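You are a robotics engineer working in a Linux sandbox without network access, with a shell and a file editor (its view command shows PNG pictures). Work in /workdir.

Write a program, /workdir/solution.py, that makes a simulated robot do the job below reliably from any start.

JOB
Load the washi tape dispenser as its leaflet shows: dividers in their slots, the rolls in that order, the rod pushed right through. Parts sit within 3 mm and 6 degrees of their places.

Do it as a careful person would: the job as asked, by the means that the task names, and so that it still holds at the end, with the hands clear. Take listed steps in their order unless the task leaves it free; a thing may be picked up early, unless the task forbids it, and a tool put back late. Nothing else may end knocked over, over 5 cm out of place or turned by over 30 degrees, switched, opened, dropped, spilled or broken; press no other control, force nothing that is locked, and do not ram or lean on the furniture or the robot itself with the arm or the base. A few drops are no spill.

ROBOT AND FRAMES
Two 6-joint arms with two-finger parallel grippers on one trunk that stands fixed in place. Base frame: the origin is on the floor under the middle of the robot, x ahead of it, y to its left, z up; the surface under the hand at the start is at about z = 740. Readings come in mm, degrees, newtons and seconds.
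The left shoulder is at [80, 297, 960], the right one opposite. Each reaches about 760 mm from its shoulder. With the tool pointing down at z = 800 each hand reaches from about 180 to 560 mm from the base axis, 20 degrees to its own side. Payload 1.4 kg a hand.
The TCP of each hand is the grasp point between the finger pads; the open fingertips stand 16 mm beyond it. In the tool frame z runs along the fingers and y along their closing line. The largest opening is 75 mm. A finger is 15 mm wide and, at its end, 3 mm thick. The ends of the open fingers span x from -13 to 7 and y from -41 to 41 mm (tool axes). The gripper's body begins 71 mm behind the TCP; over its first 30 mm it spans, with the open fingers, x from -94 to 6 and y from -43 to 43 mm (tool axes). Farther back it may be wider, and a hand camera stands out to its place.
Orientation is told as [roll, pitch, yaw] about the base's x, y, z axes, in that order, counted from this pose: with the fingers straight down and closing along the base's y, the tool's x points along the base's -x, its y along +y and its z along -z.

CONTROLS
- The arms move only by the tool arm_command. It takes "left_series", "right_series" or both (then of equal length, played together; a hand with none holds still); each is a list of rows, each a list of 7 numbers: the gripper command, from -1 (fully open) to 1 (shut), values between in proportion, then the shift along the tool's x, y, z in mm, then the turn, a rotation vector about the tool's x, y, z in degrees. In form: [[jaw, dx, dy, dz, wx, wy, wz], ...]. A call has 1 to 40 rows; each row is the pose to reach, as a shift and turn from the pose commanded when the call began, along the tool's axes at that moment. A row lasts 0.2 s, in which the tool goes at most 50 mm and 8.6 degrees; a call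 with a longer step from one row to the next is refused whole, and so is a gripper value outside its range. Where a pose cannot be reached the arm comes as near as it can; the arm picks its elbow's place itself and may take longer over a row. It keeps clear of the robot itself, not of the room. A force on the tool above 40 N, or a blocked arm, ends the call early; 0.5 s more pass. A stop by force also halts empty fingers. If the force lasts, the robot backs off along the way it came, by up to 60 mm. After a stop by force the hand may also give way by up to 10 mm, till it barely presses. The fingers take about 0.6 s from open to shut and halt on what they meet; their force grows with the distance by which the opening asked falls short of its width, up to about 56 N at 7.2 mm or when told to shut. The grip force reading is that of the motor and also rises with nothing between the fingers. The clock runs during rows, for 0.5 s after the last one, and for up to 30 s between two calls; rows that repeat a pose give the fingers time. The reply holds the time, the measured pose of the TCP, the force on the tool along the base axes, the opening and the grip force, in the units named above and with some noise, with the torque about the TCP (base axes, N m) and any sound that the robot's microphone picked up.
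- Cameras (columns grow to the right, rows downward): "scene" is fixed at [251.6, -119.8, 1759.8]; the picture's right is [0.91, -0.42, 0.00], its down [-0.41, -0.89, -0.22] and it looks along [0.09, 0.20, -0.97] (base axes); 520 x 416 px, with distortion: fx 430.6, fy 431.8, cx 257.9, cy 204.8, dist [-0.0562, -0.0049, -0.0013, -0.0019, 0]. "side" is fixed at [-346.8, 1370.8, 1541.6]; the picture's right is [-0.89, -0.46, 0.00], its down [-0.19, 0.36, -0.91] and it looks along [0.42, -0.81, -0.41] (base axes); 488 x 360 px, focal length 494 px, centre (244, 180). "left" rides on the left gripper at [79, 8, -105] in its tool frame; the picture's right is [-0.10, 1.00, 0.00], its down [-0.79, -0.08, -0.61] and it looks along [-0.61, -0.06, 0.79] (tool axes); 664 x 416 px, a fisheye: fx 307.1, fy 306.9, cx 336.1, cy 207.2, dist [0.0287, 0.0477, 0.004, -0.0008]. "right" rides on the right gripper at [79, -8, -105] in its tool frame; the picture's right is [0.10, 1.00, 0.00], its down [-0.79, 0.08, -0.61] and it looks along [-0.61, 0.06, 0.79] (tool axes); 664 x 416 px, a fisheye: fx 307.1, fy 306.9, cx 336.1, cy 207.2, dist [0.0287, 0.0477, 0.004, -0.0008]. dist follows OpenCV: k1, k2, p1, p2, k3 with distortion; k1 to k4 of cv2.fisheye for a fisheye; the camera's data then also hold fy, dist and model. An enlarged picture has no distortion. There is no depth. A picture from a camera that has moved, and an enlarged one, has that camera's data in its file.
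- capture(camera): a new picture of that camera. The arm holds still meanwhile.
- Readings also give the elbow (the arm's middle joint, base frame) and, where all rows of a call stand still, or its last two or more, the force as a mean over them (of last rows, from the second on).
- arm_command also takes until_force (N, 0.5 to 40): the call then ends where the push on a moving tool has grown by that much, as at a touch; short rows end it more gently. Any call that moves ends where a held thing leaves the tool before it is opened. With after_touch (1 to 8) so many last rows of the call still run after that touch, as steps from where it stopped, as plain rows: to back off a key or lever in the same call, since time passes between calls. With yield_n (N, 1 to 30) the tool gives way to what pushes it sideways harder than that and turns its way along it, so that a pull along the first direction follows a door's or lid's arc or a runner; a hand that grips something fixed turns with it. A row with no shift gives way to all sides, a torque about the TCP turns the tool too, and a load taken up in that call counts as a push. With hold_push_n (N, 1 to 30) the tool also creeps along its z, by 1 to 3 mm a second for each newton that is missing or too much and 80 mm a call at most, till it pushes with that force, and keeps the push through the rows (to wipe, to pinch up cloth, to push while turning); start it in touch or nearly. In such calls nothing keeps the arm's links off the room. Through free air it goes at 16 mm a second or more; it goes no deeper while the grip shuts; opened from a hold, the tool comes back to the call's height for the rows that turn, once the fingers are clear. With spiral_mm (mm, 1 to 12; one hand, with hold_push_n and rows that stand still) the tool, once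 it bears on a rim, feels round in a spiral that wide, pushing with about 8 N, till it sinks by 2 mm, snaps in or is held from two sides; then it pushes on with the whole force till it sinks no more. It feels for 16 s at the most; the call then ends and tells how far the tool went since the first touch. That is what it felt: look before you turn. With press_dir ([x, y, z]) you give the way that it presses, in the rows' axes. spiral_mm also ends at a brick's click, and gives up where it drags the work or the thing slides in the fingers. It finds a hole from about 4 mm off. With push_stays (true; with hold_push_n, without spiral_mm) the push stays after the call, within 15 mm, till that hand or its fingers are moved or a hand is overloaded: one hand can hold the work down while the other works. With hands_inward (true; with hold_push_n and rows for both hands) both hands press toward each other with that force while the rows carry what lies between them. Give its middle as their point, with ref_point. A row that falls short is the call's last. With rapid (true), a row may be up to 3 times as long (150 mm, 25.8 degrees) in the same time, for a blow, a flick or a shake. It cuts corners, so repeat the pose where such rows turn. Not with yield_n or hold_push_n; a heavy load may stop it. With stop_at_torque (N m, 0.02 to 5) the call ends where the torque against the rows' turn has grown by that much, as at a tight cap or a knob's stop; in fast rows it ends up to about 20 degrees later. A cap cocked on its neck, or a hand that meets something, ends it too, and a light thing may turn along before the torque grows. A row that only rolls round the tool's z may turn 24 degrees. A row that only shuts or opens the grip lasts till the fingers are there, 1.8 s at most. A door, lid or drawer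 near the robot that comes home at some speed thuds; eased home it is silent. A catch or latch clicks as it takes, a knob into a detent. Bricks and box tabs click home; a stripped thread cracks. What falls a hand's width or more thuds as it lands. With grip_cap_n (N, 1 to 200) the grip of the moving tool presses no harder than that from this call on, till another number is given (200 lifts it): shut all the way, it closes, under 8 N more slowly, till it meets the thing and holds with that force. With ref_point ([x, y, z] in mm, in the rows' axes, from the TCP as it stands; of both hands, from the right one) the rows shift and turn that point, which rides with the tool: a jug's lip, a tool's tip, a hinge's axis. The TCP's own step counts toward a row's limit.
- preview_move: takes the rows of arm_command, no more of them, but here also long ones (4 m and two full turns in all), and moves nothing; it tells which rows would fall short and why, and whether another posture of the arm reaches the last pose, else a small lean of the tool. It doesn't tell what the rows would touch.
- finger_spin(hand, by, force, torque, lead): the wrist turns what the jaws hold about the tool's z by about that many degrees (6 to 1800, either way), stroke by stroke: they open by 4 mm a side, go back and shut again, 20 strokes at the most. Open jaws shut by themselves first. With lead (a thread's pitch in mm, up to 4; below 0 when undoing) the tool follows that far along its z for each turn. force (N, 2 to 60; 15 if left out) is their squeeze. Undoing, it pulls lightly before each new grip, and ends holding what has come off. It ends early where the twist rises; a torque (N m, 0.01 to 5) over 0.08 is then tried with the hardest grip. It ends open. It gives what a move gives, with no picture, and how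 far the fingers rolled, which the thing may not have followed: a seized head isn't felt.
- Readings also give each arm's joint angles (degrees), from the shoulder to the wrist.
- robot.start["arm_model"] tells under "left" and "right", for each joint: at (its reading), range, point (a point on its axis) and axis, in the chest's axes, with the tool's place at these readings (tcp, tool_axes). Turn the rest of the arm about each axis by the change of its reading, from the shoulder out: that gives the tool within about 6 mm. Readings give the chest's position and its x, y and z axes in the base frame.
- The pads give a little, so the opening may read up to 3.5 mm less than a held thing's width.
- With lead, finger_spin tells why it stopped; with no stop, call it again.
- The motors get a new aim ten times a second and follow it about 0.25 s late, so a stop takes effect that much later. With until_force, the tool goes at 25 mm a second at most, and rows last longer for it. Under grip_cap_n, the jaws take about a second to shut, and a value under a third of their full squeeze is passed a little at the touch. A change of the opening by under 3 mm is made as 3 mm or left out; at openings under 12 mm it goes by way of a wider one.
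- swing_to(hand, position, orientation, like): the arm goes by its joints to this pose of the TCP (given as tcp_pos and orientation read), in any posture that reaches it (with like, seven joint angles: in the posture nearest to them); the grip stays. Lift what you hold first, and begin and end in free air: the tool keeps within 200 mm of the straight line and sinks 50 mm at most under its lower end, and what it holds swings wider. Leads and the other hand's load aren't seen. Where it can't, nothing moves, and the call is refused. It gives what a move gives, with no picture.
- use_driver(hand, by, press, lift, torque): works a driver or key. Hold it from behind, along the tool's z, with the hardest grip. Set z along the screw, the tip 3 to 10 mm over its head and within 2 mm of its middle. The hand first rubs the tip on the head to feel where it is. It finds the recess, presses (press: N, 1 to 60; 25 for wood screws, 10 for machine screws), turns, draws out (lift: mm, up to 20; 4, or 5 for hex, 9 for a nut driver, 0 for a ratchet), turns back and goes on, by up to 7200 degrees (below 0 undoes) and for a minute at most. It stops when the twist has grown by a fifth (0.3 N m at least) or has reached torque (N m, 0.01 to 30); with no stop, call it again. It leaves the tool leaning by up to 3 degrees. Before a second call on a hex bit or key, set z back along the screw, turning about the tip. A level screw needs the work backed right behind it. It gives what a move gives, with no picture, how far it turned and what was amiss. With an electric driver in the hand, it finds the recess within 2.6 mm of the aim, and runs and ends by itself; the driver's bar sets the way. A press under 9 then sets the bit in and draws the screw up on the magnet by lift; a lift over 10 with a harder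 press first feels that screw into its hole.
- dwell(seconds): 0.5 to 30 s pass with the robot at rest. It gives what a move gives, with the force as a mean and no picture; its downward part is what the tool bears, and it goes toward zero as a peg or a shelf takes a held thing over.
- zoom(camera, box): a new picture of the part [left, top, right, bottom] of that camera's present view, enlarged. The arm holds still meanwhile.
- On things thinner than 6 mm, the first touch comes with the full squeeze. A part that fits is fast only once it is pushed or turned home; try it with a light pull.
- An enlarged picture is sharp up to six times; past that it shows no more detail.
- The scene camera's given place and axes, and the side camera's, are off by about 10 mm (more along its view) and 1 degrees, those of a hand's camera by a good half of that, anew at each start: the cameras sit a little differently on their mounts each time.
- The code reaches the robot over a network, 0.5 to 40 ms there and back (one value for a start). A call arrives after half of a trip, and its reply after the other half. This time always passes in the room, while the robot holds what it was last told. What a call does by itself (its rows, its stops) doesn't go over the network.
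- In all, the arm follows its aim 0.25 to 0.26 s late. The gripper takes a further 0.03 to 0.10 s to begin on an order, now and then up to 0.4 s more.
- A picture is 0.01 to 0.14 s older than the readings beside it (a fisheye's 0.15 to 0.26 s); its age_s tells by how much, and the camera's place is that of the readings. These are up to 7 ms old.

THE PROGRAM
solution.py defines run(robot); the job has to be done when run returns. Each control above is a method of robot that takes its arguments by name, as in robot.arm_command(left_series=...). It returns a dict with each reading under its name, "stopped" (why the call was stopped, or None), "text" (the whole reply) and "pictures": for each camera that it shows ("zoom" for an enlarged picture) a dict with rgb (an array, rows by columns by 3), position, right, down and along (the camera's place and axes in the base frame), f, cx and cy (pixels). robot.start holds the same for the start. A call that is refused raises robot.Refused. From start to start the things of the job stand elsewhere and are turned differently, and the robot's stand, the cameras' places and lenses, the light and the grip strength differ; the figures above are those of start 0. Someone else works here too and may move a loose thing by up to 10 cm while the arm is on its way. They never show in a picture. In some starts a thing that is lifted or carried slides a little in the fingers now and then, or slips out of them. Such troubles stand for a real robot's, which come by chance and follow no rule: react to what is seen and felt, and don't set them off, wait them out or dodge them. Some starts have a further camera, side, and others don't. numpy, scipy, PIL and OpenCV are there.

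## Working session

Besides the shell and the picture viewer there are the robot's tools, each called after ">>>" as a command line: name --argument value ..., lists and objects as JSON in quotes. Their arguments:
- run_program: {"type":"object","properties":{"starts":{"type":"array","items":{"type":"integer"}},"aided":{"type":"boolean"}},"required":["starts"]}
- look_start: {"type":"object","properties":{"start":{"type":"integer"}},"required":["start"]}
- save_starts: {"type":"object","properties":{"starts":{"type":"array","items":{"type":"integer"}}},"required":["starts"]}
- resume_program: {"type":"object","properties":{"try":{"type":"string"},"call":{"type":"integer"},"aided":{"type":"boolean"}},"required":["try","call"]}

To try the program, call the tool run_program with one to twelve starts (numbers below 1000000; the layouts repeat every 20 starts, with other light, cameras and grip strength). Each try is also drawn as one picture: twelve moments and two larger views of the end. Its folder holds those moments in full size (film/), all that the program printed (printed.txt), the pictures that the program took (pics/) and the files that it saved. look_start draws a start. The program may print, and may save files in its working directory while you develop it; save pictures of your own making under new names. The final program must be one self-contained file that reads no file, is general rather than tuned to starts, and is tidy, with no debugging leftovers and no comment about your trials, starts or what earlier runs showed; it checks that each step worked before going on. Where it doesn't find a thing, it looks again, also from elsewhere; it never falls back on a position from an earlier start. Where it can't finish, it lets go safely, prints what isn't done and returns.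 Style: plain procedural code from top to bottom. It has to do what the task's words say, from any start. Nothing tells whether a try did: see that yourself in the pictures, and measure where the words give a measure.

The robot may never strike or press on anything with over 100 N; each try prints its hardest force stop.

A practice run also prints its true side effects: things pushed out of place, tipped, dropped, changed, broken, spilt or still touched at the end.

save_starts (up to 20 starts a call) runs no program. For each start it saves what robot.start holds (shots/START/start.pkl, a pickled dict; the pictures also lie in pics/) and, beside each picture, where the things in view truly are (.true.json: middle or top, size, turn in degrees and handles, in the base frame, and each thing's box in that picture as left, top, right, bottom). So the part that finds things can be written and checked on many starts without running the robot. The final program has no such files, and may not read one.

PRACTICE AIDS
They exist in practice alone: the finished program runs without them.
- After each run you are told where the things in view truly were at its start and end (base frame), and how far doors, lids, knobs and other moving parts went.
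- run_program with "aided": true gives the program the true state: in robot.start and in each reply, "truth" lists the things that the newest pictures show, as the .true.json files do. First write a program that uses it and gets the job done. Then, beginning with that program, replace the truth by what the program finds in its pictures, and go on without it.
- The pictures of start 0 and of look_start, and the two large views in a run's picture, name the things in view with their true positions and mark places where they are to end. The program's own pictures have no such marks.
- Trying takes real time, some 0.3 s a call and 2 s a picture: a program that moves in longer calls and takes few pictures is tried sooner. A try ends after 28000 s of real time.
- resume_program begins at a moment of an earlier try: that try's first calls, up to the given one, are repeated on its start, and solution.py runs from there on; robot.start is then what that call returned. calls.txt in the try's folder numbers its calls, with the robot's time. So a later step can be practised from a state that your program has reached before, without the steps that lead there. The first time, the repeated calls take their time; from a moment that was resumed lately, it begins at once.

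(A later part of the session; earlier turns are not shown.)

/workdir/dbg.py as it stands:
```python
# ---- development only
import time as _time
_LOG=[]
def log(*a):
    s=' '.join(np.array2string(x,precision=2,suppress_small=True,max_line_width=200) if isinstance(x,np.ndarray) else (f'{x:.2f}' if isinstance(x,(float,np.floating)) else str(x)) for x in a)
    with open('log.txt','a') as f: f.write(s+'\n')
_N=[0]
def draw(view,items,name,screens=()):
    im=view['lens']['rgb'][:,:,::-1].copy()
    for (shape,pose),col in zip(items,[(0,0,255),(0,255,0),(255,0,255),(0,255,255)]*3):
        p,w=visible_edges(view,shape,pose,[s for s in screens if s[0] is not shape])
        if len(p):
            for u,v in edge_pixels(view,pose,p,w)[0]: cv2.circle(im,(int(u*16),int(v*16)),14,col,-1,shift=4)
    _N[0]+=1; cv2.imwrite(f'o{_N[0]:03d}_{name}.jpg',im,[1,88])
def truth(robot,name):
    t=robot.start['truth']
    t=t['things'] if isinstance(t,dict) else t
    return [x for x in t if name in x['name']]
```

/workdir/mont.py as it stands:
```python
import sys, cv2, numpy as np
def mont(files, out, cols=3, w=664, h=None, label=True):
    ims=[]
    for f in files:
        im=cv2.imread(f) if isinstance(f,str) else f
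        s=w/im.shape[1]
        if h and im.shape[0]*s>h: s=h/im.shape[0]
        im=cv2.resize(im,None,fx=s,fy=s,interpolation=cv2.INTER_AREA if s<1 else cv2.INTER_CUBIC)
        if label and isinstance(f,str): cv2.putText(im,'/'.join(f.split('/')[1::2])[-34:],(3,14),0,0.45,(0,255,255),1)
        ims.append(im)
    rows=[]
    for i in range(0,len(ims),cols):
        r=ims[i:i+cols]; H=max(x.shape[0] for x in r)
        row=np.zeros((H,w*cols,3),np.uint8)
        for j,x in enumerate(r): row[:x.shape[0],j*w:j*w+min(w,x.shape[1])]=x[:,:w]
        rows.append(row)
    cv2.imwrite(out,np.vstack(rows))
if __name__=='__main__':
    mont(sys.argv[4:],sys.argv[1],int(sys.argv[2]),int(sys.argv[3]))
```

>>> run_program --starts '[1]' --aided true

```text
start 1: the program crashed; ended at 38 s after 36 calls; force stops 0; side effects: tape divider0 is still touched; picture: runs/007_start1/film.png
truly, at the start (base frame, mm): wooden divider middle [434.0, -204.0, 772.0], turned -90.0 degrees; wooden divider middle [434.0, -244.0, 772.0], turned -90.0 degrees; wooden divider middle [434.0, -284.0, 772.0], turned -90.0 degrees; pink washi roll middle [404.0, 192.0, 771.0], turned 0.0 degrees; yellow washi roll middle [404.0, 296.0, 771.0], turned 0.0 degrees; green washi roll middle [404.0, 140.0, 771.0], turned 0.0 degrees; blue washi roll middle [404.0, 244.0, 771.0], turned 0.0 degrees; knobbed rod middle [299.0, -241.0, 766.0], turned 1.0 degrees; tape dispenser middle [400.0, 16.0, 776.0], turned -90.0 degrees; tape project board middle [384.0, -4.0, 753.0], turned -90.0 degrees; dispenser leaflet middle [663.0, 2.0, 873.0], turned -93.0 degrees
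truly, at the end (base frame, mm): wooden divider middle [415.0, 44.0, 802.0], turned -92.0 degrees; wooden divider middle [434.0, -244.0, 772.0], turned -90.0 degrees; wooden divider middle [434.0, -284.0, 772.0], turned -90.0 degrees; pink washi roll middle [404.0, 192.0, 771.0], turned 0.0 degrees; yellow washi roll middle [404.0, 296.0, 771.0], turned 0.0 degrees; green washi roll middle [404.0, 140.0, 771.0], turned 0.0 degrees; blue washi roll middle [404.0, 244.0, 771.0], turned 0.0 degrees; knobbed rod middle [299.0, -241.0, 766.0], turned 1.0 degrees; tape dispenser middle [400.0, 16.0, 776.0], turned -90.0 degrees; tape project board middle [384.0, -4.0, 753.0], turned -90.0 degrees; dispenser leaflet middle [663.0, 2.0, 873.0], turned -93.0 degrees; painting cloth middle [611.0, 507.0, 760.0], its own corners [[593.0, 504.0, 741.0], [552.0, 426.0, 747.0], [656.0, 477.0, 741.0], [706.0, 613.0, 758.0]], 29% lying open
Traceback (most recent call last):
  File "solution.py", line 566, in run
    e[:3]+=np.cross(np.radians(e[3:]),tc-apply(p,(28,0,0)))
numpy._core._exceptions._UFuncOutputCastingError: Cannot cast ufunc 'add' output from dtype('float64') to dtype('int64') with casting rule 'same_kind'
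```

```bash
cd /workdir; cat > lg <<'EOF'
#!/bin/bash
d=$(ls -d /workdir/runs/*_start$1 | tail -1); echo $d; sed 's/  */ /g; s/\[ /[/g; s/ \]/]/g' $d/log.txt
EOF
chmod +x lg; ./lg 1 | head -50
```

```text
/workdir/runs/007_start1
mount left 0.73 [-2.04 3.93 -5.87 0.65 0.31 -0.19]
mount right 0.82 [-0.58 1.62 8.04 0.53 0.73 0.13]
0.71
0.74
pick 0.80 [-5.65 4.18 -1.61 0.64 0.72 -0.04] tool [-28.3 -2.62 -38.38 0.5 -0.96 -0.33]
pick 0.77 [-1.4 0.76 -0.67 0.05 1.2 0.24] tool [-1.85 -1.5 -0.15 0.18 -1.05 -0.19]
pick 0.78 [-0.03 -0.68 -0.12 -0.04 0.27 -0.12] tool [-0.25 0.53 1.46 -0.27 -0.62 -0.2]
closed 3.6 49.4 19.00
high shares 0.67 0.74 0.63 part [4.17 30.05 71.57 0.29 -1.84 2.23] dG [3. 1.01 0.36 -0.15 -1.94 2.25] F [-4.2 -5. -0.7]
hover shares 0.63 0.66 0.64 part [-3.11 28.85 32.9 -0.03 6.62 0.4] dG [0.25 0.04 -1.19 0.05 -0.48 0.05] F [-2.7 -1.6 0.4]
down 30 [-3.29 28.35 30.25 0.09 7.02 0.17] [-0.7 1.1 2.2]
down 28 [-3.19 28.16 30.05 0.1 7.03 0.07] [1.8 3. 4.3]
down 26 [-3.39 28.26 29.55 0.1 7.03 0.07] [2.4 4.2 7.9]
down 24 [-3.32 28.32 29.34 0.19 6.93 0.1] [2.6 4.2 8.2]
touch shares 0.62 0.68 0.63 part [-3.09 28.54 30.06 0.16 6.89 0.08] dG [-0.07 0.03 0.05 0.01 0.09 0.01] F [2.6 4.2 8.2]
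swept shares 0.61 0.67 0.64 part [-2.59 28.67 30.01 0.42 6.77 0.05] dG [0.16 -0.03 -0.07 0. -0.05 -0.02] F [-2.7 -3. 7.6]
side shares 0.61 0.68 0.62 part [-2.26 28.69 30.31 0.18 7.53 0.22] dG [0.05 0.04 -0.03 -0.02 0.04 0.03] F [-4.7 -2.6 8.]
```

```bash
cd /workdir; ls; ls runs; cat mk.sh; cat lg; cat src/10_geometry.py
```

```text
base.py
calib.py
calib2.py
calib3.py
dbg.py
exp.py
grid.py
kin.py
lg
mk.sh
mont.py
pics
runs
shots
solution.py
src
start0
t1.py
v
vis0.py
002_start0
003_start13
004_start3
005_start0
005_start1
005_start2
005_start3
005_start4
005_start5
005_start6
005_start7
006_start1
007_start1
#!/bin/bash
cd /workdir; cat src/*.py dbg.py "$@" > solution.py; python3 -c "import solution"
#!/bin/bash
d=$(ls -d /workdir/runs/*_start$1 | tail -1); echo $d; sed 's/  */ /g; s/\[ /[/g; s/ \]/]/g' $d/log.txt
"""Load the washi tape dispenser: dividers, rolls in the leaflet's order, then the rod.

The arm's readings are too coarse for the fits, so each part is steered by the hand
cameras: edge models of the dispenser, the parts and the fingers are fitted to
enlarged pictures. Lengths are in mm, angles in degrees, poses are 4 x 4 matrices.
"""
import cv2
import numpy as np
from numpy.linalg import inv, norm
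from scipy.spatial import ConvexHull
from scipy.spatial.transform import Rotation

HANDS = ("left", "right")
OTHER = {"left": "right", "right": "left"}
TOOL_DOWN = np.diag([-1.0, 1.0, -1.0])
BOARD_Z = 748.0

# The dispenser's frame lies on the board under the middle of the trough,
# x away from the cutter, y along the rod towards the blind hole.
PITCH = 28.6
AXIS_Z = 37.4
WALL_Y = 64.9
WALL_TOP = 56.0
SLOT_TOP = 26.0
SLOT_FLOOR = 8.0


class Trouble(Exception):
    """A step that could not be done."""


# ---------------------------------------------------------------- poses

def rotation(vector):
    return Rotation.from_rotvec(np.array(vector, float), degrees=True).as_matrix()


def rotvec(matrix):
    return Rotation.from_matrix(matrix).as_rotvec(degrees=True)


def frame(place=(0, 0, 0), axes=np.eye(3)):
    pose = np.eye(4)
    pose[:3, :3], pose[:3, 3] = axes, place
    return pose


def step(x=0.0, y=0.0, z=0.0, rx=0.0, ry=0.0, rz=0.0):
    return frame((x, y, z), rotation((rx, ry, rz)))


def twist(pose):
    """Shift and rotation vector of a pose: the inverse of step."""
    return np.r_[pose[:3, 3], rotvec(pose[:3, :3])]


def apply(pose, points):
    return np.asarray(points, float) @ pose[:3, :3].T + pose[:3, 3]


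def shifted(pose, shift):
    return frame(pose[:3, 3] + shift, pose[:3, :3])


def tool_axes(yaw=0.0, lean_x=0.0, lean_y=0.0):
    """Fingers down, turned by yaw, then leaning to point towards +y and +x."""
    return rotation((0, -lean_x, 0)) @ rotation((lean_y, 0, 0)) @ rotation((0, 0, yaw)) @ TOOL_DOWN


# ---------------------------------------------------------------- edge models

def new_shape():
    """Edge points with their directions, convex solids, and cylinders about y."""
    return {"points": np.zeros((0, 3)), "ways": np.zeros((0, 3)), "solids": [], "drums": []}


def line_points(a, b, spacing):
    a, b = np.array(a, float), np.array(b, float)
    length = norm(b - a)
    count = max(2, int(length / spacing))
    along = np.linspace(0.9, length - 0.9, count) / length
    return a + along[:, None] * (b - a), np.tile((b - a) / length, (count, 1))


def add_edges(shape, points, ways):
    shape["points"] = np.vstack([shape["points"], points])
    shape["ways"] = np.vstack([shape["ways"], ways])


def add_path(shape, corners, spacing=2.5):
    for a, b in zip(corners, corners[1:]):
        add_edges(shape, *line_points(a, b, spacing))


def add_solid(shape, corners):
    planes = np.unique(ConvexHull(np.array(corners, float)).equations.round(4), axis=0)
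    shape["solids"].append(planes + [0, 0, 0, 0.3])


def box_corners(xs, ys, zs):
    return [(x, y, z) for x in xs for y in ys for z in zs]


def add_box(shape, xs, ys, zs, spacing=2.5, underside=True):
    for x, y in zip(np.repeat(xs, 2), np.tile(ys, 2)):
        add_path(shape, [(x, y, zs[0]), (x, y, zs[1])], spacing)
    for z in zs if underside else zs[1:]:
        add_path(shape, [(xs[i], ys[j], z) for i, j in ((0, 0), (0, 1), (1, 1), (1, 0), (0, 0))], spacing)
    add_solid(shape, box_corners(xs, ys, zs))


def circle(radius, y, count, z=0.0):
    angles = np.arange(count) * 2 * np.pi / count
    return np.c_[radius * np.cos(angles), np.full(count, y), z + radius * np.sin(angles)]


def add_ring(shape, radius, y, count, z=0.0):
    add_edges(shape, circle(radius, y, count, z), np.cross(circle(1.0, 0.0, count), (0, 1, 0)))


def add_drum(shape, radius, y0, y1):
    shape["drums"].append((radius, y0, y1))
    add_solid(shape, np.vstack([circle(radius, y0, 20), circle(radius, y1, 20)]))


def dispenser_shape():
    shape = new_shape()
    add_box(shape, (-63.8, 35.7), (-64.8, 64.8), (0, 7.2), 4)
    add_box(shape, (-62.7, -55.9), (-62.6, 62.6), (7.2, 29.9), 4, False)
    add_box(shape, (-61.1, -57.4), (-62.6, 62.6), (29.9, 34), 4, False)
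    add_solid(shape, box_corners((-12, 12), (-55, 55), (0, 14.1)))
    profile = [(0, 14.15), (10.1, 14.15), (22, SLOT_TOP), (28.35, SLOT_TOP)]
    beds = np.array([-55, -PITCH - 2.35, 2.35 - PITCH, -2.35, 2.35, PITCH - 2.35, PITCH + 2.35, 55]).reshape(4, 2)
    for side in (-1, 1):
        add_box(shape, (-35.7, 35.7), (side * 55.1, side * 64.8), (7.2, 55.75), 2.5, False)
        add_solid(shape, box_corners((side * 28.35, side * 35.7), (-55, 55), (0, SLOT_TOP)))
        add_path(shape, [(side * 35.7, y, SLOT_TOP) for y in (-55, 55)], 4)
        for bed in beds:
            add_solid(shape, [(side * x, y, h) for x, z in profile[1:] for h in (0, z) for y in bed])
            for x, z in profile[1:3]:
                add_path(shape, [(side * x, y, z) for y in bed], 5)
        for y in beds.ravel()[1:-1]:
            add_path(shape, [(side * x, y, z) for x, z in profile])
    for y in (-64.8, -55.1, 55.1):
        add_ring(shape, 6.4, y, 20, AXIS_Z)
    return shape


def divider_shape():
    """The frame lies in the middle of the lower edge; the hole is nearer to the top."""
    shape = new_shape()
    add_box(shape, (-27.85, 27.85), (-1.88, 1.88), (0.15, 47.85), 1.3)
    for y in (-1.9, 1.9):
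        add_ring(shape, 6.9, y, 24, 29.1)
    return shape


def roll_shape():
    shape = new_shape()
    add_drum(shape, 23, -10, 10)
    for y in (-10, 10):
        add_ring(shape, 23, y, 80)
        add_ring(shape, 16.5, y, 30)
    return shape


def rod_shape():
    """The frame lies where the shaft leaves the knob, y towards the tip."""
    shape = new_shape()
    add_drum(shape, 5.95, 0, 122)
    add_drum(shape, 11.8, -18.5, 0)
    for radius, y, count in ((11.7, 0, 32), (11.2, -19.3, 32), (5.95, 0.1, 12), (3.95, 125, 20)):
        add_ring(shape, radius, y, count)
    return shape


def hand_shape(width):
    """The fingers' outline as their own camera sees it, and the gripper's bulk."""
    shape = new_shape()
    for side in (-1, 1):
        outline = [(-63.2, 2.5, -50), (-8.3, 0, 16), (6, 0, 16), (6, 2.8, 16), (6, 7.45, -11.4), (6, 17.1, -35)]
        outline = [(x, side * (width / 2 + y), z) for x, y, z in outline]
        add_path(shape, outline, 1.5)
        for near, far in (((17, -9, 4), (-12, -33, 8.5)), ((-12, -33, 8.5), (-71, -82, 33))):
            add_solid(shape, [(x, side * (width / 2 + y), z) for z, back, thick in (near, far)
                              for x in (7, back) for y in (-0.8, thick)])
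    add_solid(shape, box_corners((-94, 8), (-55, 55), (-110, -69)))
    add_solid(shape, box_corners((-76, -12), (-32, 32), (-200, -110)))
    return shape


DISPENSER, DIVIDER, ROLL, ROD = dispenser_shape(), divider_shape(), roll_shape(), rod_shape()
```

```bash
cd /workdir; cat src/20_fit.py; cat src/30_arm.py
```

```text
# ---------------------------------------------------------------- fitting models to pictures

def camera_pose(picture):
    axes = np.column_stack([picture["right"], picture["down"], picture["along"]])
    return frame(picture["position"], Rotation.from_matrix(axes).as_matrix())


def project(lens, points):
    """Pixels of points given in the camera's frame; enlarged pictures have no distortion."""
    flat = points[..., :2] / np.maximum(points[..., 2:], 1.0)
    if lens.get("model") == "fisheye":
        radius = np.maximum(norm(flat, axis=-1, keepdims=True), 1e-9)
        angle = np.arctan(radius)
        flat = flat / radius * angle * (1 + sum(k * angle ** (2 * i + 2) for i, k in enumerate(lens["dist"])))
    return flat * (lens["f"], lens.get("fy", lens["f"])) + (lens["cx"], lens["cy"])


def make_view(picture, pose):
    """A picture prepared for edge fitting, taken by a camera at the given pose."""
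    image = cv2.GaussianBlur(16 * np.sqrt(picture["rgb"].astype(np.float32) + 4), (0, 0), 0.9)
    grain = np.median(norm(cv2.Sobel(image, -1, 1, 0), axis=2)) / 8
    small = cv2.resize(image, None, fx=0.5, fy=0.5, interpolation=cv2.INTER_AREA)
    gx, gy = cv2.Sobel(small, -1, 1, 0) / 8, cv2.Sobel(small, -1, 0, 1) / 8
    angles = np.arange(8) * np.pi / 8
    slopes = [norm(gx * np.cos(a) + gy * np.sin(a), axis=2).astype(np.float32) for a in angles]
    maps = []
    for k in range(8):
        edge = np.clip((slopes[k] - 2.5 * slopes[k - 4] - grain) / 9, 0, 1).astype(np.float32)
        maps.append(cv2.GaussianBlur(cv2.dilate(edge, np.ones((2, 2))), (0, 0), 1.0)[::2, ::2])
    return {"lens": picture, "pose": pose, "image": image, "least": max(1.6, 3 * grain), "maps": np.array(maps)}


def hidden(shape, pose, eye, points):
    """Which points lie behind or within the shape's solids, seen from the eye."""
    eye, points = apply(inv(pose), eye), apply(inv(pose), points)
    covered = np.zeros(len(points), bool)
    for planes in shape["solids"]:
        rate = (points - eye) @ planes[:, :3].T
        rate[rate == 0] = 1e-12
        cross = -(planes[:, :3] @ eye + planes[:, 3]) / rate
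        covered |= np.where(rate < 0, cross, 0).max(1) < np.where(rate > 0, cross, 1).min(1).clip(max=1)
    return covered


def visible_edges(view, shape, pose, screens):
    """The shape's edge points, with their directions, that the view should show."""
    eye = view["pose"][:3, 3]
    points, ways = [shape["points"]], [shape["ways"]]
    x, _, z = apply(inv(pose), eye)
    for radius, y0, y1 in shape["drums"]:
        if np.hypot(x, z) > radius:
            for angle in np.arctan2(z, x) + np.array([-1, 1]) * np.arccos(radius / np.hypot(x, z)):
                ends = [(radius * np.cos(angle), y, radius * np.sin(angle)) for y in (y0, y1)]
                for kept, new in zip((points, ways), line_points(*ends, 1.5)):
                    kept.append(new)
    points, ways = np.vstack(points), np.vstack(ways)
    placed = apply(pose, points)
    seen = ~hidden(shape, pose, eye, placed) if shape.get("opaque", True) else np.ones(len(points), bool)
    for other, other_pose in screens:
        seen &= ~hidden(other, other_pose, eye, placed)
    local = apply(inv(view["pose"]), placed)
    pixels = project(view["lens"], local)
    seen &= (local[:, 2] > 20) & (pixels > 4).all(1) & (pixels < np.array(view["image"].shape[1::-1]) - 5).all(1)
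    return points[seen], ways[seen]


def edge_pixels(view, pose, points, ways):
    """Pixels of edge points and the edges' normals in the picture."""
    to_camera = inv(view["pose"]) @ pose
    pixels = project(view["lens"], apply(to_camera, points))
    along = project(view["lens"], apply(to_camera, points + 0.1 * ways)) - pixels
    return pixels, along[:, ::-1] * (1, -1) / np.maximum(norm(along, axis=1, keepdims=True), 1e-9)


def nearest_edges(view, pixels, normals, reach):
    """How far along each normal the likeliest edge lies, and how strong it is (0 to 1)."""
    offsets = np.arange(-int(reach) - 3, int(reach) + 4, dtype=float)
    lines = []
    for aside in (-2, 0, 2):
        at = pixels[:, None] + offsets[:, None] * normals[:, None] + aside * normals[:, None, ::-1] * (1, -1)
        lines.append(cv2.remap(view["image"], at.astype(np.float32), None, cv2.INTER_LINEAR,
                               borderMode=cv2.BORDER_REPLICATE))
    profile = sum(lines) / 3
    slope = norm(profile[:, 2:] - profile[:, :-2], axis=2) / 2
    slope -= 0.5 * norm(lines[2] - lines[0], axis=2)[:, 1:-1] / 4
    before, here, after = slope[:, :-2], slope[:, 1:-1], slope[:, 2:]
    places = offsets[2:-2] + np.clip((after - before) / (2 * (2 * here - before - after) + 1e-6), -0.5, 0.5)
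    strength = np.where((here > before) & (here >= after) & (here > view["least"]), np.sqrt(np.clip(here / 14, 0, 1)), 0)
    best = (strength * np.exp(-(places / reach) ** 2)).argmax(1)
    rows = np.arange(len(best))
    return places[rows, best], strength[rows, best]


def refine(views, shape, pose, guess, spread, screens, reaches=(7, 5, 3, 2)):
    """Draw the model onto the nearest edges. Gives the pose and each view's share of met edges."""
    weights = 1 / np.array(spread, float) ** 2
    shares = []
    for reach in reaches:
        matches = []
        for view in views:
            points, ways = visible_edges(view, shape, pose, screens)
            if len(points) >= 12:
                pixels, normals = edge_pixels(view, pose, points, ways)
                offset, strength = nearest_edges(view, pixels, normals, reach)
                matches.append((view, points, normals, pixels + offset[:, None] * normals, strength))
        for _ in range(3):
            stiffness, pull, shares = np.diag(weights), -weights * twist(inv(guess) @ pose), []
            for view, points, normals, found, strength in matches:
                to_camera = inv(view["pose"]) @ pose
                local = apply(to_camera, points)
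                miss = ((found - project(view["lens"], local)) * normals).sum(1)
                slope = np.c_[normals, -(normals * local[:, :2]).sum(1) / local[:, 2]]
                slope = slope * view["lens"]["f"] / local[:, 2:] @ to_camera[:3, :3]
                jacobian = np.c_[slope, np.radians(np.cross(points, slope))]
                trust = 0.3 * strength / (1 + (miss / (0.4 * reach)) ** 2) ** 2
                stiffness += jacobian.T @ (trust[:, None] * jacobian)
                pull += jacobian.T @ (trust * miss)
                shares.append((float((strength * np.exp(-(miss / 1.5) ** 2)).sum()), len(points)))
            pose = pose @ step(*np.linalg.solve(stiffness, pull))
    met, shown = np.sum(shares, axis=0) if shares else (0, 0)
    return pose, met / (shown + 15)


def best_shift(view, shape, pose, screens, span):
    """Slide the model across the picture by up to span mm. Gives the match and the pose."""
    points, ways = visible_edges(view, shape, pose, screens)
    if len(points) < 12:
        return 0.0, pose
    thin = len(points) // 250 + 1
    points, ways = points[::thin], ways[::thin]
    pixels, normals = edge_pixels(view, pose, points, ways)
    cell = 4 * apply(inv(view["pose"]) @ pose, points)[:, 2].mean() / view["lens"]["f"]
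    cells = int(min(60, np.ceil(span / cell)))
    maps = np.pad(view["maps"], ((0, 0), (cells, cells + 1), (cells, cells + 1)))
    bins = np.round(np.arctan2(normals[:, 1], normals[:, 0]) * 8 / np.pi).astype(int) % 8
    total = np.zeros((2 * cells + 1, 2 * cells + 1), np.float32)
    for k, (u, v) in zip(bins, np.round(pixels / 4).astype(int)):
        total += maps[k, v:v + 2 * cells + 1, u:u + 2 * cells + 1]
    v, u = np.unravel_index(total.argmax(), total.shape)
    shift = view["pose"][:3, :2] @ [u - cells, v - cells] * cell
    return total.max() / (len(points) + 15 / thin), shifted(pose, shift)


def locate(views, shape, guess, spread, screens, trials, span, keep=4):
    """Slide each trial pose over the first view, refine the best ones, and give the winner."""
    slid = sorted((best_shift(views[0], shape, trial, screens, span) for trial in trials), key=lambda s: -s[0])
    starts = [guess] + [pose for _, pose in slid[:keep]]
    return max((refine(views, shape, pose, guess, spread, screens) for pose in starts), key=lambda fit: fit[1])


def swings(view, pose, turns, scales):
    """Trial poses: turned about the line of sight and moved along it."""
    eye = view["pose"][:3, 3]
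    sight = pose[:3, 3] - eye
    return [frame(eye + scale * sight, rotation(turn * sight / norm(sight)) @ pose[:3, :3])
            for turn in turns for scale in scales]


# ---------------------------------------------------------------- the arms

JOINTS = [0, 1, 3, 4, 5, 6]


def new_rig(robot):
    """All that the program knows while it runs."""
    rig = {"robot": robot, "readings": dict(robot.start), "dispenser": None, "seated": []}
    for hand in HANDS:
        lens = robot.start["pictures"][hand]
        rig[hand] = {"lens": lens, "mount": inv(read_pose(rig, hand)) @ camera_pose(lens), "jaw": -1.0,
                     "error": np.zeros(6), "held": None}
    return rig


def call(rig, control, **arguments):
    reply = getattr(rig["robot"], control)(**arguments)
    rig["readings"].update(reply)
    return reply


def reading(rig, hand, name):
    return np.array(rig["readings"][hand + "_" + name], float)


def read_pose(rig, hand):
    axes = Rotation.from_euler("xyz", reading(rig, hand, "orientation"), degrees=True).as_matrix()
    return frame(reading(rig, hand, "tcp_pos"), axes @ TOOL_DOWN)


def tool_pose(rig, hand):
    """Where the tool truly is: the reading, corrected by what the camera last saw."""
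    read, error = read_pose(rig, hand), rig[hand]["error"]
    return frame(read[:3, 3] + error[:3], rotation(error[3:]) @ read[:3, :3])


def gap(goal, pose):
    """Shift and turn from a pose to a goal, along the base axes."""
    return np.r_[goal[:3, 3] - pose[:3, 3], rotvec(goal[:3, :3] @ pose[:3, :3].T)]


def kinematics(rig, hand, angles):
    """The tool's pose at these joint angles, and its Jacobian (per degree)."""
    model = rig["robot"].start["arm_model"][hand]
    chain, axes, points = frame(rig["robot"].start["chest position"]), [], []
    for joint, angle in zip(JOINTS, angles):
        axis, point = np.array(model["axis"][joint]), np.array(model["point"][joint])
        axes.append(chain[:3, :3] @ axis)
        points.append(apply(chain, point))
        turn = rotation(axis * (angle - model["at"][joint]))
        chain = chain @ frame(point - turn @ point, turn)
    pose = chain @ frame(model["tcp"], np.array(model["tool_axes"]).T)
    return pose, np.vstack([np.radians(np.cross(axes, pose[:3, 3] - np.array(points))).T, np.transpose(axes)])


def leeway(rig, hand, goal):
    """Degrees that the tightest joint has left at this pose; below 0 where it can't be reached."""
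    error = rig[hand]["error"]
    goal = frame(goal[:3, 3] - error[:3], rotation(-error[3:]) @ goal[:3, :3])
    low, high = np.array(rig["robot"].start["arm_model"][hand]["range"])[JOINTS].T
    angles, scale = np.array([20.0, 35, 85, 50, 90, 0]), np.array([1, 1, 1, 3, 3, 3])
    for _ in range(30):
        pose, jacobian = kinematics(rig, hand, angles)
        miss, jacobian = gap(goal, pose) * scale, jacobian * scale[:, None]
        if norm(miss) < 0.5:
            return min((angles - low).min(), (high - angles).min(), (angles[2] - 20) / 2)
        change = np.linalg.solve(jacobian.T @ jacobian + 0.02 * np.eye(6), jacobian.T @ miss)
        angles = angles + change * min(1, 25 / np.abs(change).max())
    return -10 - norm(miss)


def play(rig, hand, changes, **options):
    """Run rows given as shifts and turns along the base axes."""
    axes = read_pose(rig, hand)[:3, :3]
    rows = [[rig[hand]["jaw"], *map(float, np.r_[change[:3] @ axes, change[3:] @ axes])] for change in changes]
    return call(rig, "arm_command", **{hand + "_series": rows}, **options)


def move(rig, hand, goal, pace=30.0, **options):
    """Go straight to a pose, by at most pace mm a row."""
    change = gap(goal, tool_pose(rig, hand))
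    count = int(min(38, max(1, np.ceil(norm(change[:3]) / pace), np.ceil(norm(change[3:]) / 7))))
    return play(rig, hand, [change * min(1, (i + 1) / count) for i in range(count + 1)], **options)


def set_jaws(rig, hand, width, **options):
    rig[hand]["jaw"] = float(np.clip(1 - width / 37.5, -1, 1))
    return play(rig, hand, [np.zeros(6)] * 3, **options)


# ---------------------------------------------------------------- looking with a hand

def hand_screens(rig):
    """The hands, as things that hide others."""
    return [(hand_shape(float(reading(rig, hand, "width"))), tool_pose(rig, hand)) for hand in HANDS]


def look(rig, hand, points, margin=12):
    """An enlarged picture from a hand's camera that holds these points."""
    pose, lens = tool_pose(rig, hand) @ rig[hand]["mount"], rig[hand]["lens"]
    size = np.array(lens["rgb"].shape[1::-1])
    pixels = np.clip(project(lens, apply(inv(pose), points)), 0, size)
    half = np.clip(np.ptp(pixels, axis=0).max() / 2 + margin, 50, size.min() / 2 - 1)
    middle = np.clip((pixels.min(0) + pixels.max(0)) / 2, half, size - half)
    box = [int(edge) for edge in (*(middle - half), *(middle + half))]
    return make_view(rig["robot"].zoom(camera=hand, box=box)["pictures"]["zoom"], pose)


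def calibrate_mount(rig, hand):
    """Find where the camera sits on the hand from the outline of the open fingers."""
    tool = tool_pose(rig, hand)
    fingers = dict(hand_shape(float(reading(rig, hand, "width"))), opaque=False)
    view = look(rig, hand, apply(tool, box_corners([5], (-50, 50), (16, -30))), 20)
    trials = swings(view, tool, [0], np.arange(0.88, 1.13, 0.02))
    found, share = locate([view], fingers, tool, (8, 8, 8, 0.5, 0.5, 0.5), [], trials, 16)
    if share > 0.55:
        rig[hand]["mount"] = inv(found) @ view["pose"]
    return share


def dispenser_points(rig):
    return apply(rig["dispenser"], box_corners((-50, 36), (-65, 65), (10, WALL_TOP)))


def sight_dispenser(rig, hand, view, screens, span):
    """Fit the dispenser in a hand's view, and correct that hand's pose and the view's by it."""
    known = rig["dispenser"]
    wide = span > 10
    trials = swings(view, known, range(-8, 9, 2) if wide else (-1.5, 0, 1.5), (0.92, 0.96, 1, 1.04, 1.08) if wide else (0.98, 1, 1.02))
    found, share = locate([view], DISPENSER, known, (20, 20, 20, 6, 6, 6), screens, trials, span, 4 if wide else 2)
    if share > 0.35:
        view["pose"] = known @ inv(found) @ view["pose"]
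        rig[hand]["error"] = gap(view["pose"] @ inv(rig[hand]["mount"]), read_pose(rig, hand))
    return share
```

```bash
cd /workdir; cat dbg.py; cat exp.py; cat runs/007_start1/log.txt; ls runs/007_start1 runs/007_start1/pics
```

```text
# ---- development only
import time as _time
_LOG=[]
def log(*a):
    s=' '.join(np.array2string(x,precision=2,suppress_small=True,max_line_width=200) if isinstance(x,np.ndarray) else (f'{x:.2f}' if isinstance(x,(float,np.floating)) else str(x)) for x in a)
    with open('log.txt','a') as f: f.write(s+'\n')
_N=[0]
def draw(view,items,name,screens=()):
    im=view['lens']['rgb'][:,:,::-1].copy()
    for (shape,pose),col in zip(items,[(0,0,255),(0,255,0),(255,0,255),(0,255,255)]*3):
        p,w=visible_edges(view,shape,pose,[s for s in screens if s[0] is not shape])
        if len(p):
            for u,v in edge_pixels(view,pose,p,w)[0]: cv2.circle(im,(int(u*16),int(v*16)),14,col,-1,shift=4)
    _N[0]+=1; cv2.imwrite(f'o{_N[0]:03d}_{name}.jpg',im,[1,88])
def truth(robot,name):
    t=robot.start['truth']
    t=t['things'] if isinstance(t,dict) else t
    return [x for x in t if name in x['name']]
def pw(rig,pose): return twist(inv(rig['dispenser'])@pose)
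def see_disp(rig,h,span,extra=None):
    pts=dispenser_points(rig)
    if extra is not None: pts=np.vstack([pts,extra])
    v=look(rig,h,pts,25 if span>10 else 5)
    scr=hand_screens(rig)+rig['seated']+[(rig[k]['held'][0],tool_pose(rig,k)@rig[k]['held'][1]) for k in HANDS if rig[k]['held']]
    s=sight_dispenser(rig,h,v,scr,span)
    v['share']=s
    return v
def see_held(rig,h,span,tag,spread=(3,.7,3,1,4,1)):
    shape,G=rig[h]['held']
    pts=apply(tool_pose(rig,h)@G,shape['points'])
    vs=[see_disp(rig,OTHER[h],5,pts),see_disp(rig,h,span,pts)]
    guess=tool_pose(rig,h)@G; scr=hand_screens(rig)+rig['seated']+[(DISPENSER,rig['dispenser'])]
    pose,s=locate(vs,shape,guess,spread,scr,[guess@step(ry=a) for a in(-4,0,4)],4,2)
    if s>.3: rig[h]['held']=(shape,inv(tool_pose(rig,h))@pose)
    log(tag,'shares',vs[0]['share'],vs[1]['share'],s,'part',pw(rig,pose),'dG',twist(inv(guess)@pose),'F',reading(rig,h,'contact_force'))
    for v in vs: draw(v,[(shape,pose),(DISPENSER,rig['dispenser'])],tag,scr+[(shape,pose)])
    return pose
def held(rig,h): return tool_pose(rig,h)@rig[h]['held'][1]
def put(rig,h,goal,**k): return move(rig,h,goal@inv(rig[h]['held'][1]),**k)
def run(robot):
    rig=new_rig(robot)
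    D=np.array(truth(robot,'green')[0]['centre'])+[-4,-124,0]
    rig['dispenser']=frame((D[0]+14,D[1],748)); W=rig['dispenser']
    move(rig,'left',frame((320,300,980),tool_axes())); move(rig,'right',frame((320,-300,980),tool_axes()))
    for h in HANDS:
        m0=rig[h]['mount']; s=calibrate_mount(rig,h); log('mount',h,s,twist(rig[h]['mount'])-twist(m0))
    move(rig,'left',W@frame((-40,200,190),tool_axes(-70,10,-30))); log(see_disp(rig,'left',40)['share'])
    h='right'; lean=30
    move(rig,h,W@frame((0,-30,130),tool_axes(0,lean))); log(see_disp(rig,h,30)['share'])
    grasp=frame((2,0,41),tool_axes(0,lean))
    for k in range(3):
        part=W@step(20,-220-40*k,0)
        rig[h]['jaw']=1-22/37.5
        move(rig,h,shifted(part@grasp,(0,0,70)))
        for up,span in((45,15),(0,4),(0,3)):
            move(rig,h,shifted(part@grasp,(0,0,up)),pace=12)
            v=look(rig,h,apply(part,DIVIDER['points']),30); scr=hand_screens(rig)
            p,s=locate([v],DIVIDER,part,(span,span,span,1.5,1.5,3),scr,swings(v,part,(-3,0,3),(.94,1,1.06)),span)
            log('pick',s,twist(inv(part)@p),'tool',twist(inv(p@grasp)@tool_pose(rig,h))); draw(v,[(DIVIDER,p)],'pick',scr); part=p
        G=inv(tool_pose(rig,h))@part
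        r=set_jaws(rig,h,0); log('closed',reading(rig,h,'width'),reading(rig,h,'grip_force'),r['time_s'])
        t=twist(grasp@G); rig[h]['held']=(DIVIDER,inv(grasp)@step(t[0],0,t[2],0,t[4],0))
        move(rig,h,shifted(tool_pose(rig,h),(0,0,25)),pace=8); move(rig,h,shifted(tool_pose(rig,h),(0,0,48)))
        y=(1-k)*PITCH
        put(rig,h,W@step(0,y,72)); see_held(rig,h,12,'high')
        goal=W@step(-2.5,y,34,ry=7)
        for i in range(3):
            put(rig,h,goal,pace=10); p=see_held(rig,h,4,'hover')
            if abs(pw(rig,p)[1]-y)<.6 and abs(pw(rig,p)[0]+2.5)<1: break
        for z in(30,28,26,24):
            e=gap(W@step(-2.5,y,z,ry=7),held(rig,h)) if z==30 else np.array([0,0,-2.,0,0,0])
            play(rig,h,[e/2,e,e]); log('down',z,pw(rig,held(rig,h)),reading(rig,h,'contact_force'))
        see_held(rig,h,4,'touch')
        play(rig,h,[np.array([0,a,0,0,0,0.]) for a in(.7,1.4,2.1,2.8,2.1,1.4,.7,0,-.7,-1.4,-2.1,-2.8,-2.1,-1.4,-.7,0,0)]); see_held(rig,h,4,'swept')
        e=np.array([4.5,0,0,0,0,0]); play(rig,h,[e/3,e*2/3,e,e]); see_held(rig,h,4,'side')
        for j in range(4):
            e=np.array([0,0,-5,0,-2 if j<3 else -1,0]); p=held(rig,h); tc=tool_pose(rig,h)[:3,3]
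            e[:3]+=np.cross(np.radians(e[3:]),tc-apply(p,(28,0,0)))
            play(rig,h,[e*i/4 for i in(1,2,3,4,4)]); p=see_held(rig,h,4,'sink')
            if j==1 and pw(rig,p)[2]>23: return
        set_jaws(rig,h,14); rig[h]['held']=None; rig['seated'].append((DIVIDER,W@step(0,y,8)))
        move(rig,h,shifted(tool_pose(rig,h),(0,0,45)),pace=8)
mount left 0.73 [-2.04  3.93 -5.87  0.65  0.31 -0.19]
mount right 0.82 [-0.58  1.62  8.04  0.53  0.73  0.13]
0.71
0.74
pick 0.80 [-5.65  4.18 -1.61  0.64  0.72 -0.04] tool [-28.3   -2.62 -38.38   0.5   -0.96  -0.33]
pick 0.77 [-1.4   0.76 -0.67  0.05  1.2   0.24] tool [-1.85 -1.5  -0.15  0.18 -1.05 -0.19]
pick 0.78 [-0.03 -0.68 -0.12 -0.04  0.27 -0.12] tool [-0.25  0.53  1.46 -0.27 -0.62 -0.2 ]
closed 3.6 49.4 19.00
high shares 0.67 0.74 0.63 part [ 4.17 30.05 71.57  0.29 -1.84  2.23] dG [ 3.    1.01  0.36 -0.15 -1.94  2.25] F [-4.2 -5.  -0.7]
hover shares 0.63 0.66 0.64 part [-3.11 28.85 32.9  -0.03  6.62  0.4 ] dG [ 0.25  0.04 -1.19  0.05 -0.48  0.05] F [-2.7 -1.6  0.4]
down 30 [-3.29 28.35 30.25  0.09  7.02  0.17] [-0.7  1.1  2.2]
down 28 [-3.19 28.16 30.05  0.1   7.03  0.07] [1.8 3.  4.3]
down 26 [-3.39 28.26 29.55  0.1   7.03  0.07] [2.4 4.2 7.9]
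down 24 [-3.32 28.32 29.34  0.19  6.93  0.1 ] [2.6 4.2 8.2]
touch shares 0.62 0.68 0.63 part [-3.09 28.54 30.06  0.16  6.89  0.08] dG [-0.07  0.03  0.05  0.01  0.09  0.01] F [2.6 4.2 8.2]
swept shares 0.61 0.67 0.64 part [-2.59 28.67 30.01  0.42  6.77  0.05] dG [ 0.16 -0.03 -0.07  0.   -0.05 -0.02] F [-2.7 -3.   7.6]
side shares 0.61 0.68 0.62 part [-2.26 28.69 30.31  0.18  7.53  0.22] dG [ 0.05  0.04 -0.03 -0.02  0.04  0.03] F [-4.7 -2.6  8. ]
runs/007_start1:
calls.txt
film
film.png
log.txt
o001_pick.jpg
o002_pick.jpg
o003_pick.jpg
o004_high.jpg
o005_high.jpg
o006_hover.jpg
o007_hover.jpg
o008_touch.jpg
o009_touch.jpg
o010_swept.jpg
o011_swept.jpg
o012_side.jpg
o013_side.jpg
pics
printed.txt
solution.py

runs/007_start1/pics:
000_left.json
000_left.png
000_right.json
000_right.png
000_scene.json
000_scene.png
000_side.json
000_side.png
003_zoom.json
003_zoom.png
004_zoom.json
004_zoom.png
007_zoom.json
007_zoom.png
009_zoom.json
009_zoom.png
013_zoom.json
013_zoom.png
015_zoom.json
015_zoom.png
017_zoom.json
017_zoom.png
024_zoom.json
024_zoom.png
025_zoom.json
025_zoom.png
027_zoom.json
027_zoom.png
028_zoom.json
028_zoom.png
034_zoom.json
034_zoom.png
035_zoom.json
035_zoom.png
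038_zoom.json
038_zoom.png
039_zoom.json
039_zoom.png
041_zoom.json
041_zoom.png
042_zoom.json
042_zoom.png
```

```bash
cd /workdir; python3 mont.py v/a.png 2 664 runs/007_start1/o008_touch.jpg runs/007_start1/o009_touch.jpg runs/007_start1/pics/034_zoom.png runs/007_start1/pics/035_zoom.png; cat runs/007_start1/calls.txt | tail -20
```

```text
17 20.5 s arm_command
18 21.6 s arm_command
19 24.2 s arm_command
20 24.2 s zoom
21 24.4 s zoom
22 26.5 s arm_command
23 26.6 s zoom
24 26.8 s zoom
25 28.2 s arm_command
26 29.4 s arm_command
27 30.5 s arm_command
28 31.6 s arm_command
29 31.7 s zoom
30 31.9 s zoom
31 36.1 s arm_command
32 36.2 s zoom
33 36.4 s zoom
34 38.1 s arm_command
35 38.1 s zoom
36 38.3 s zoom
```

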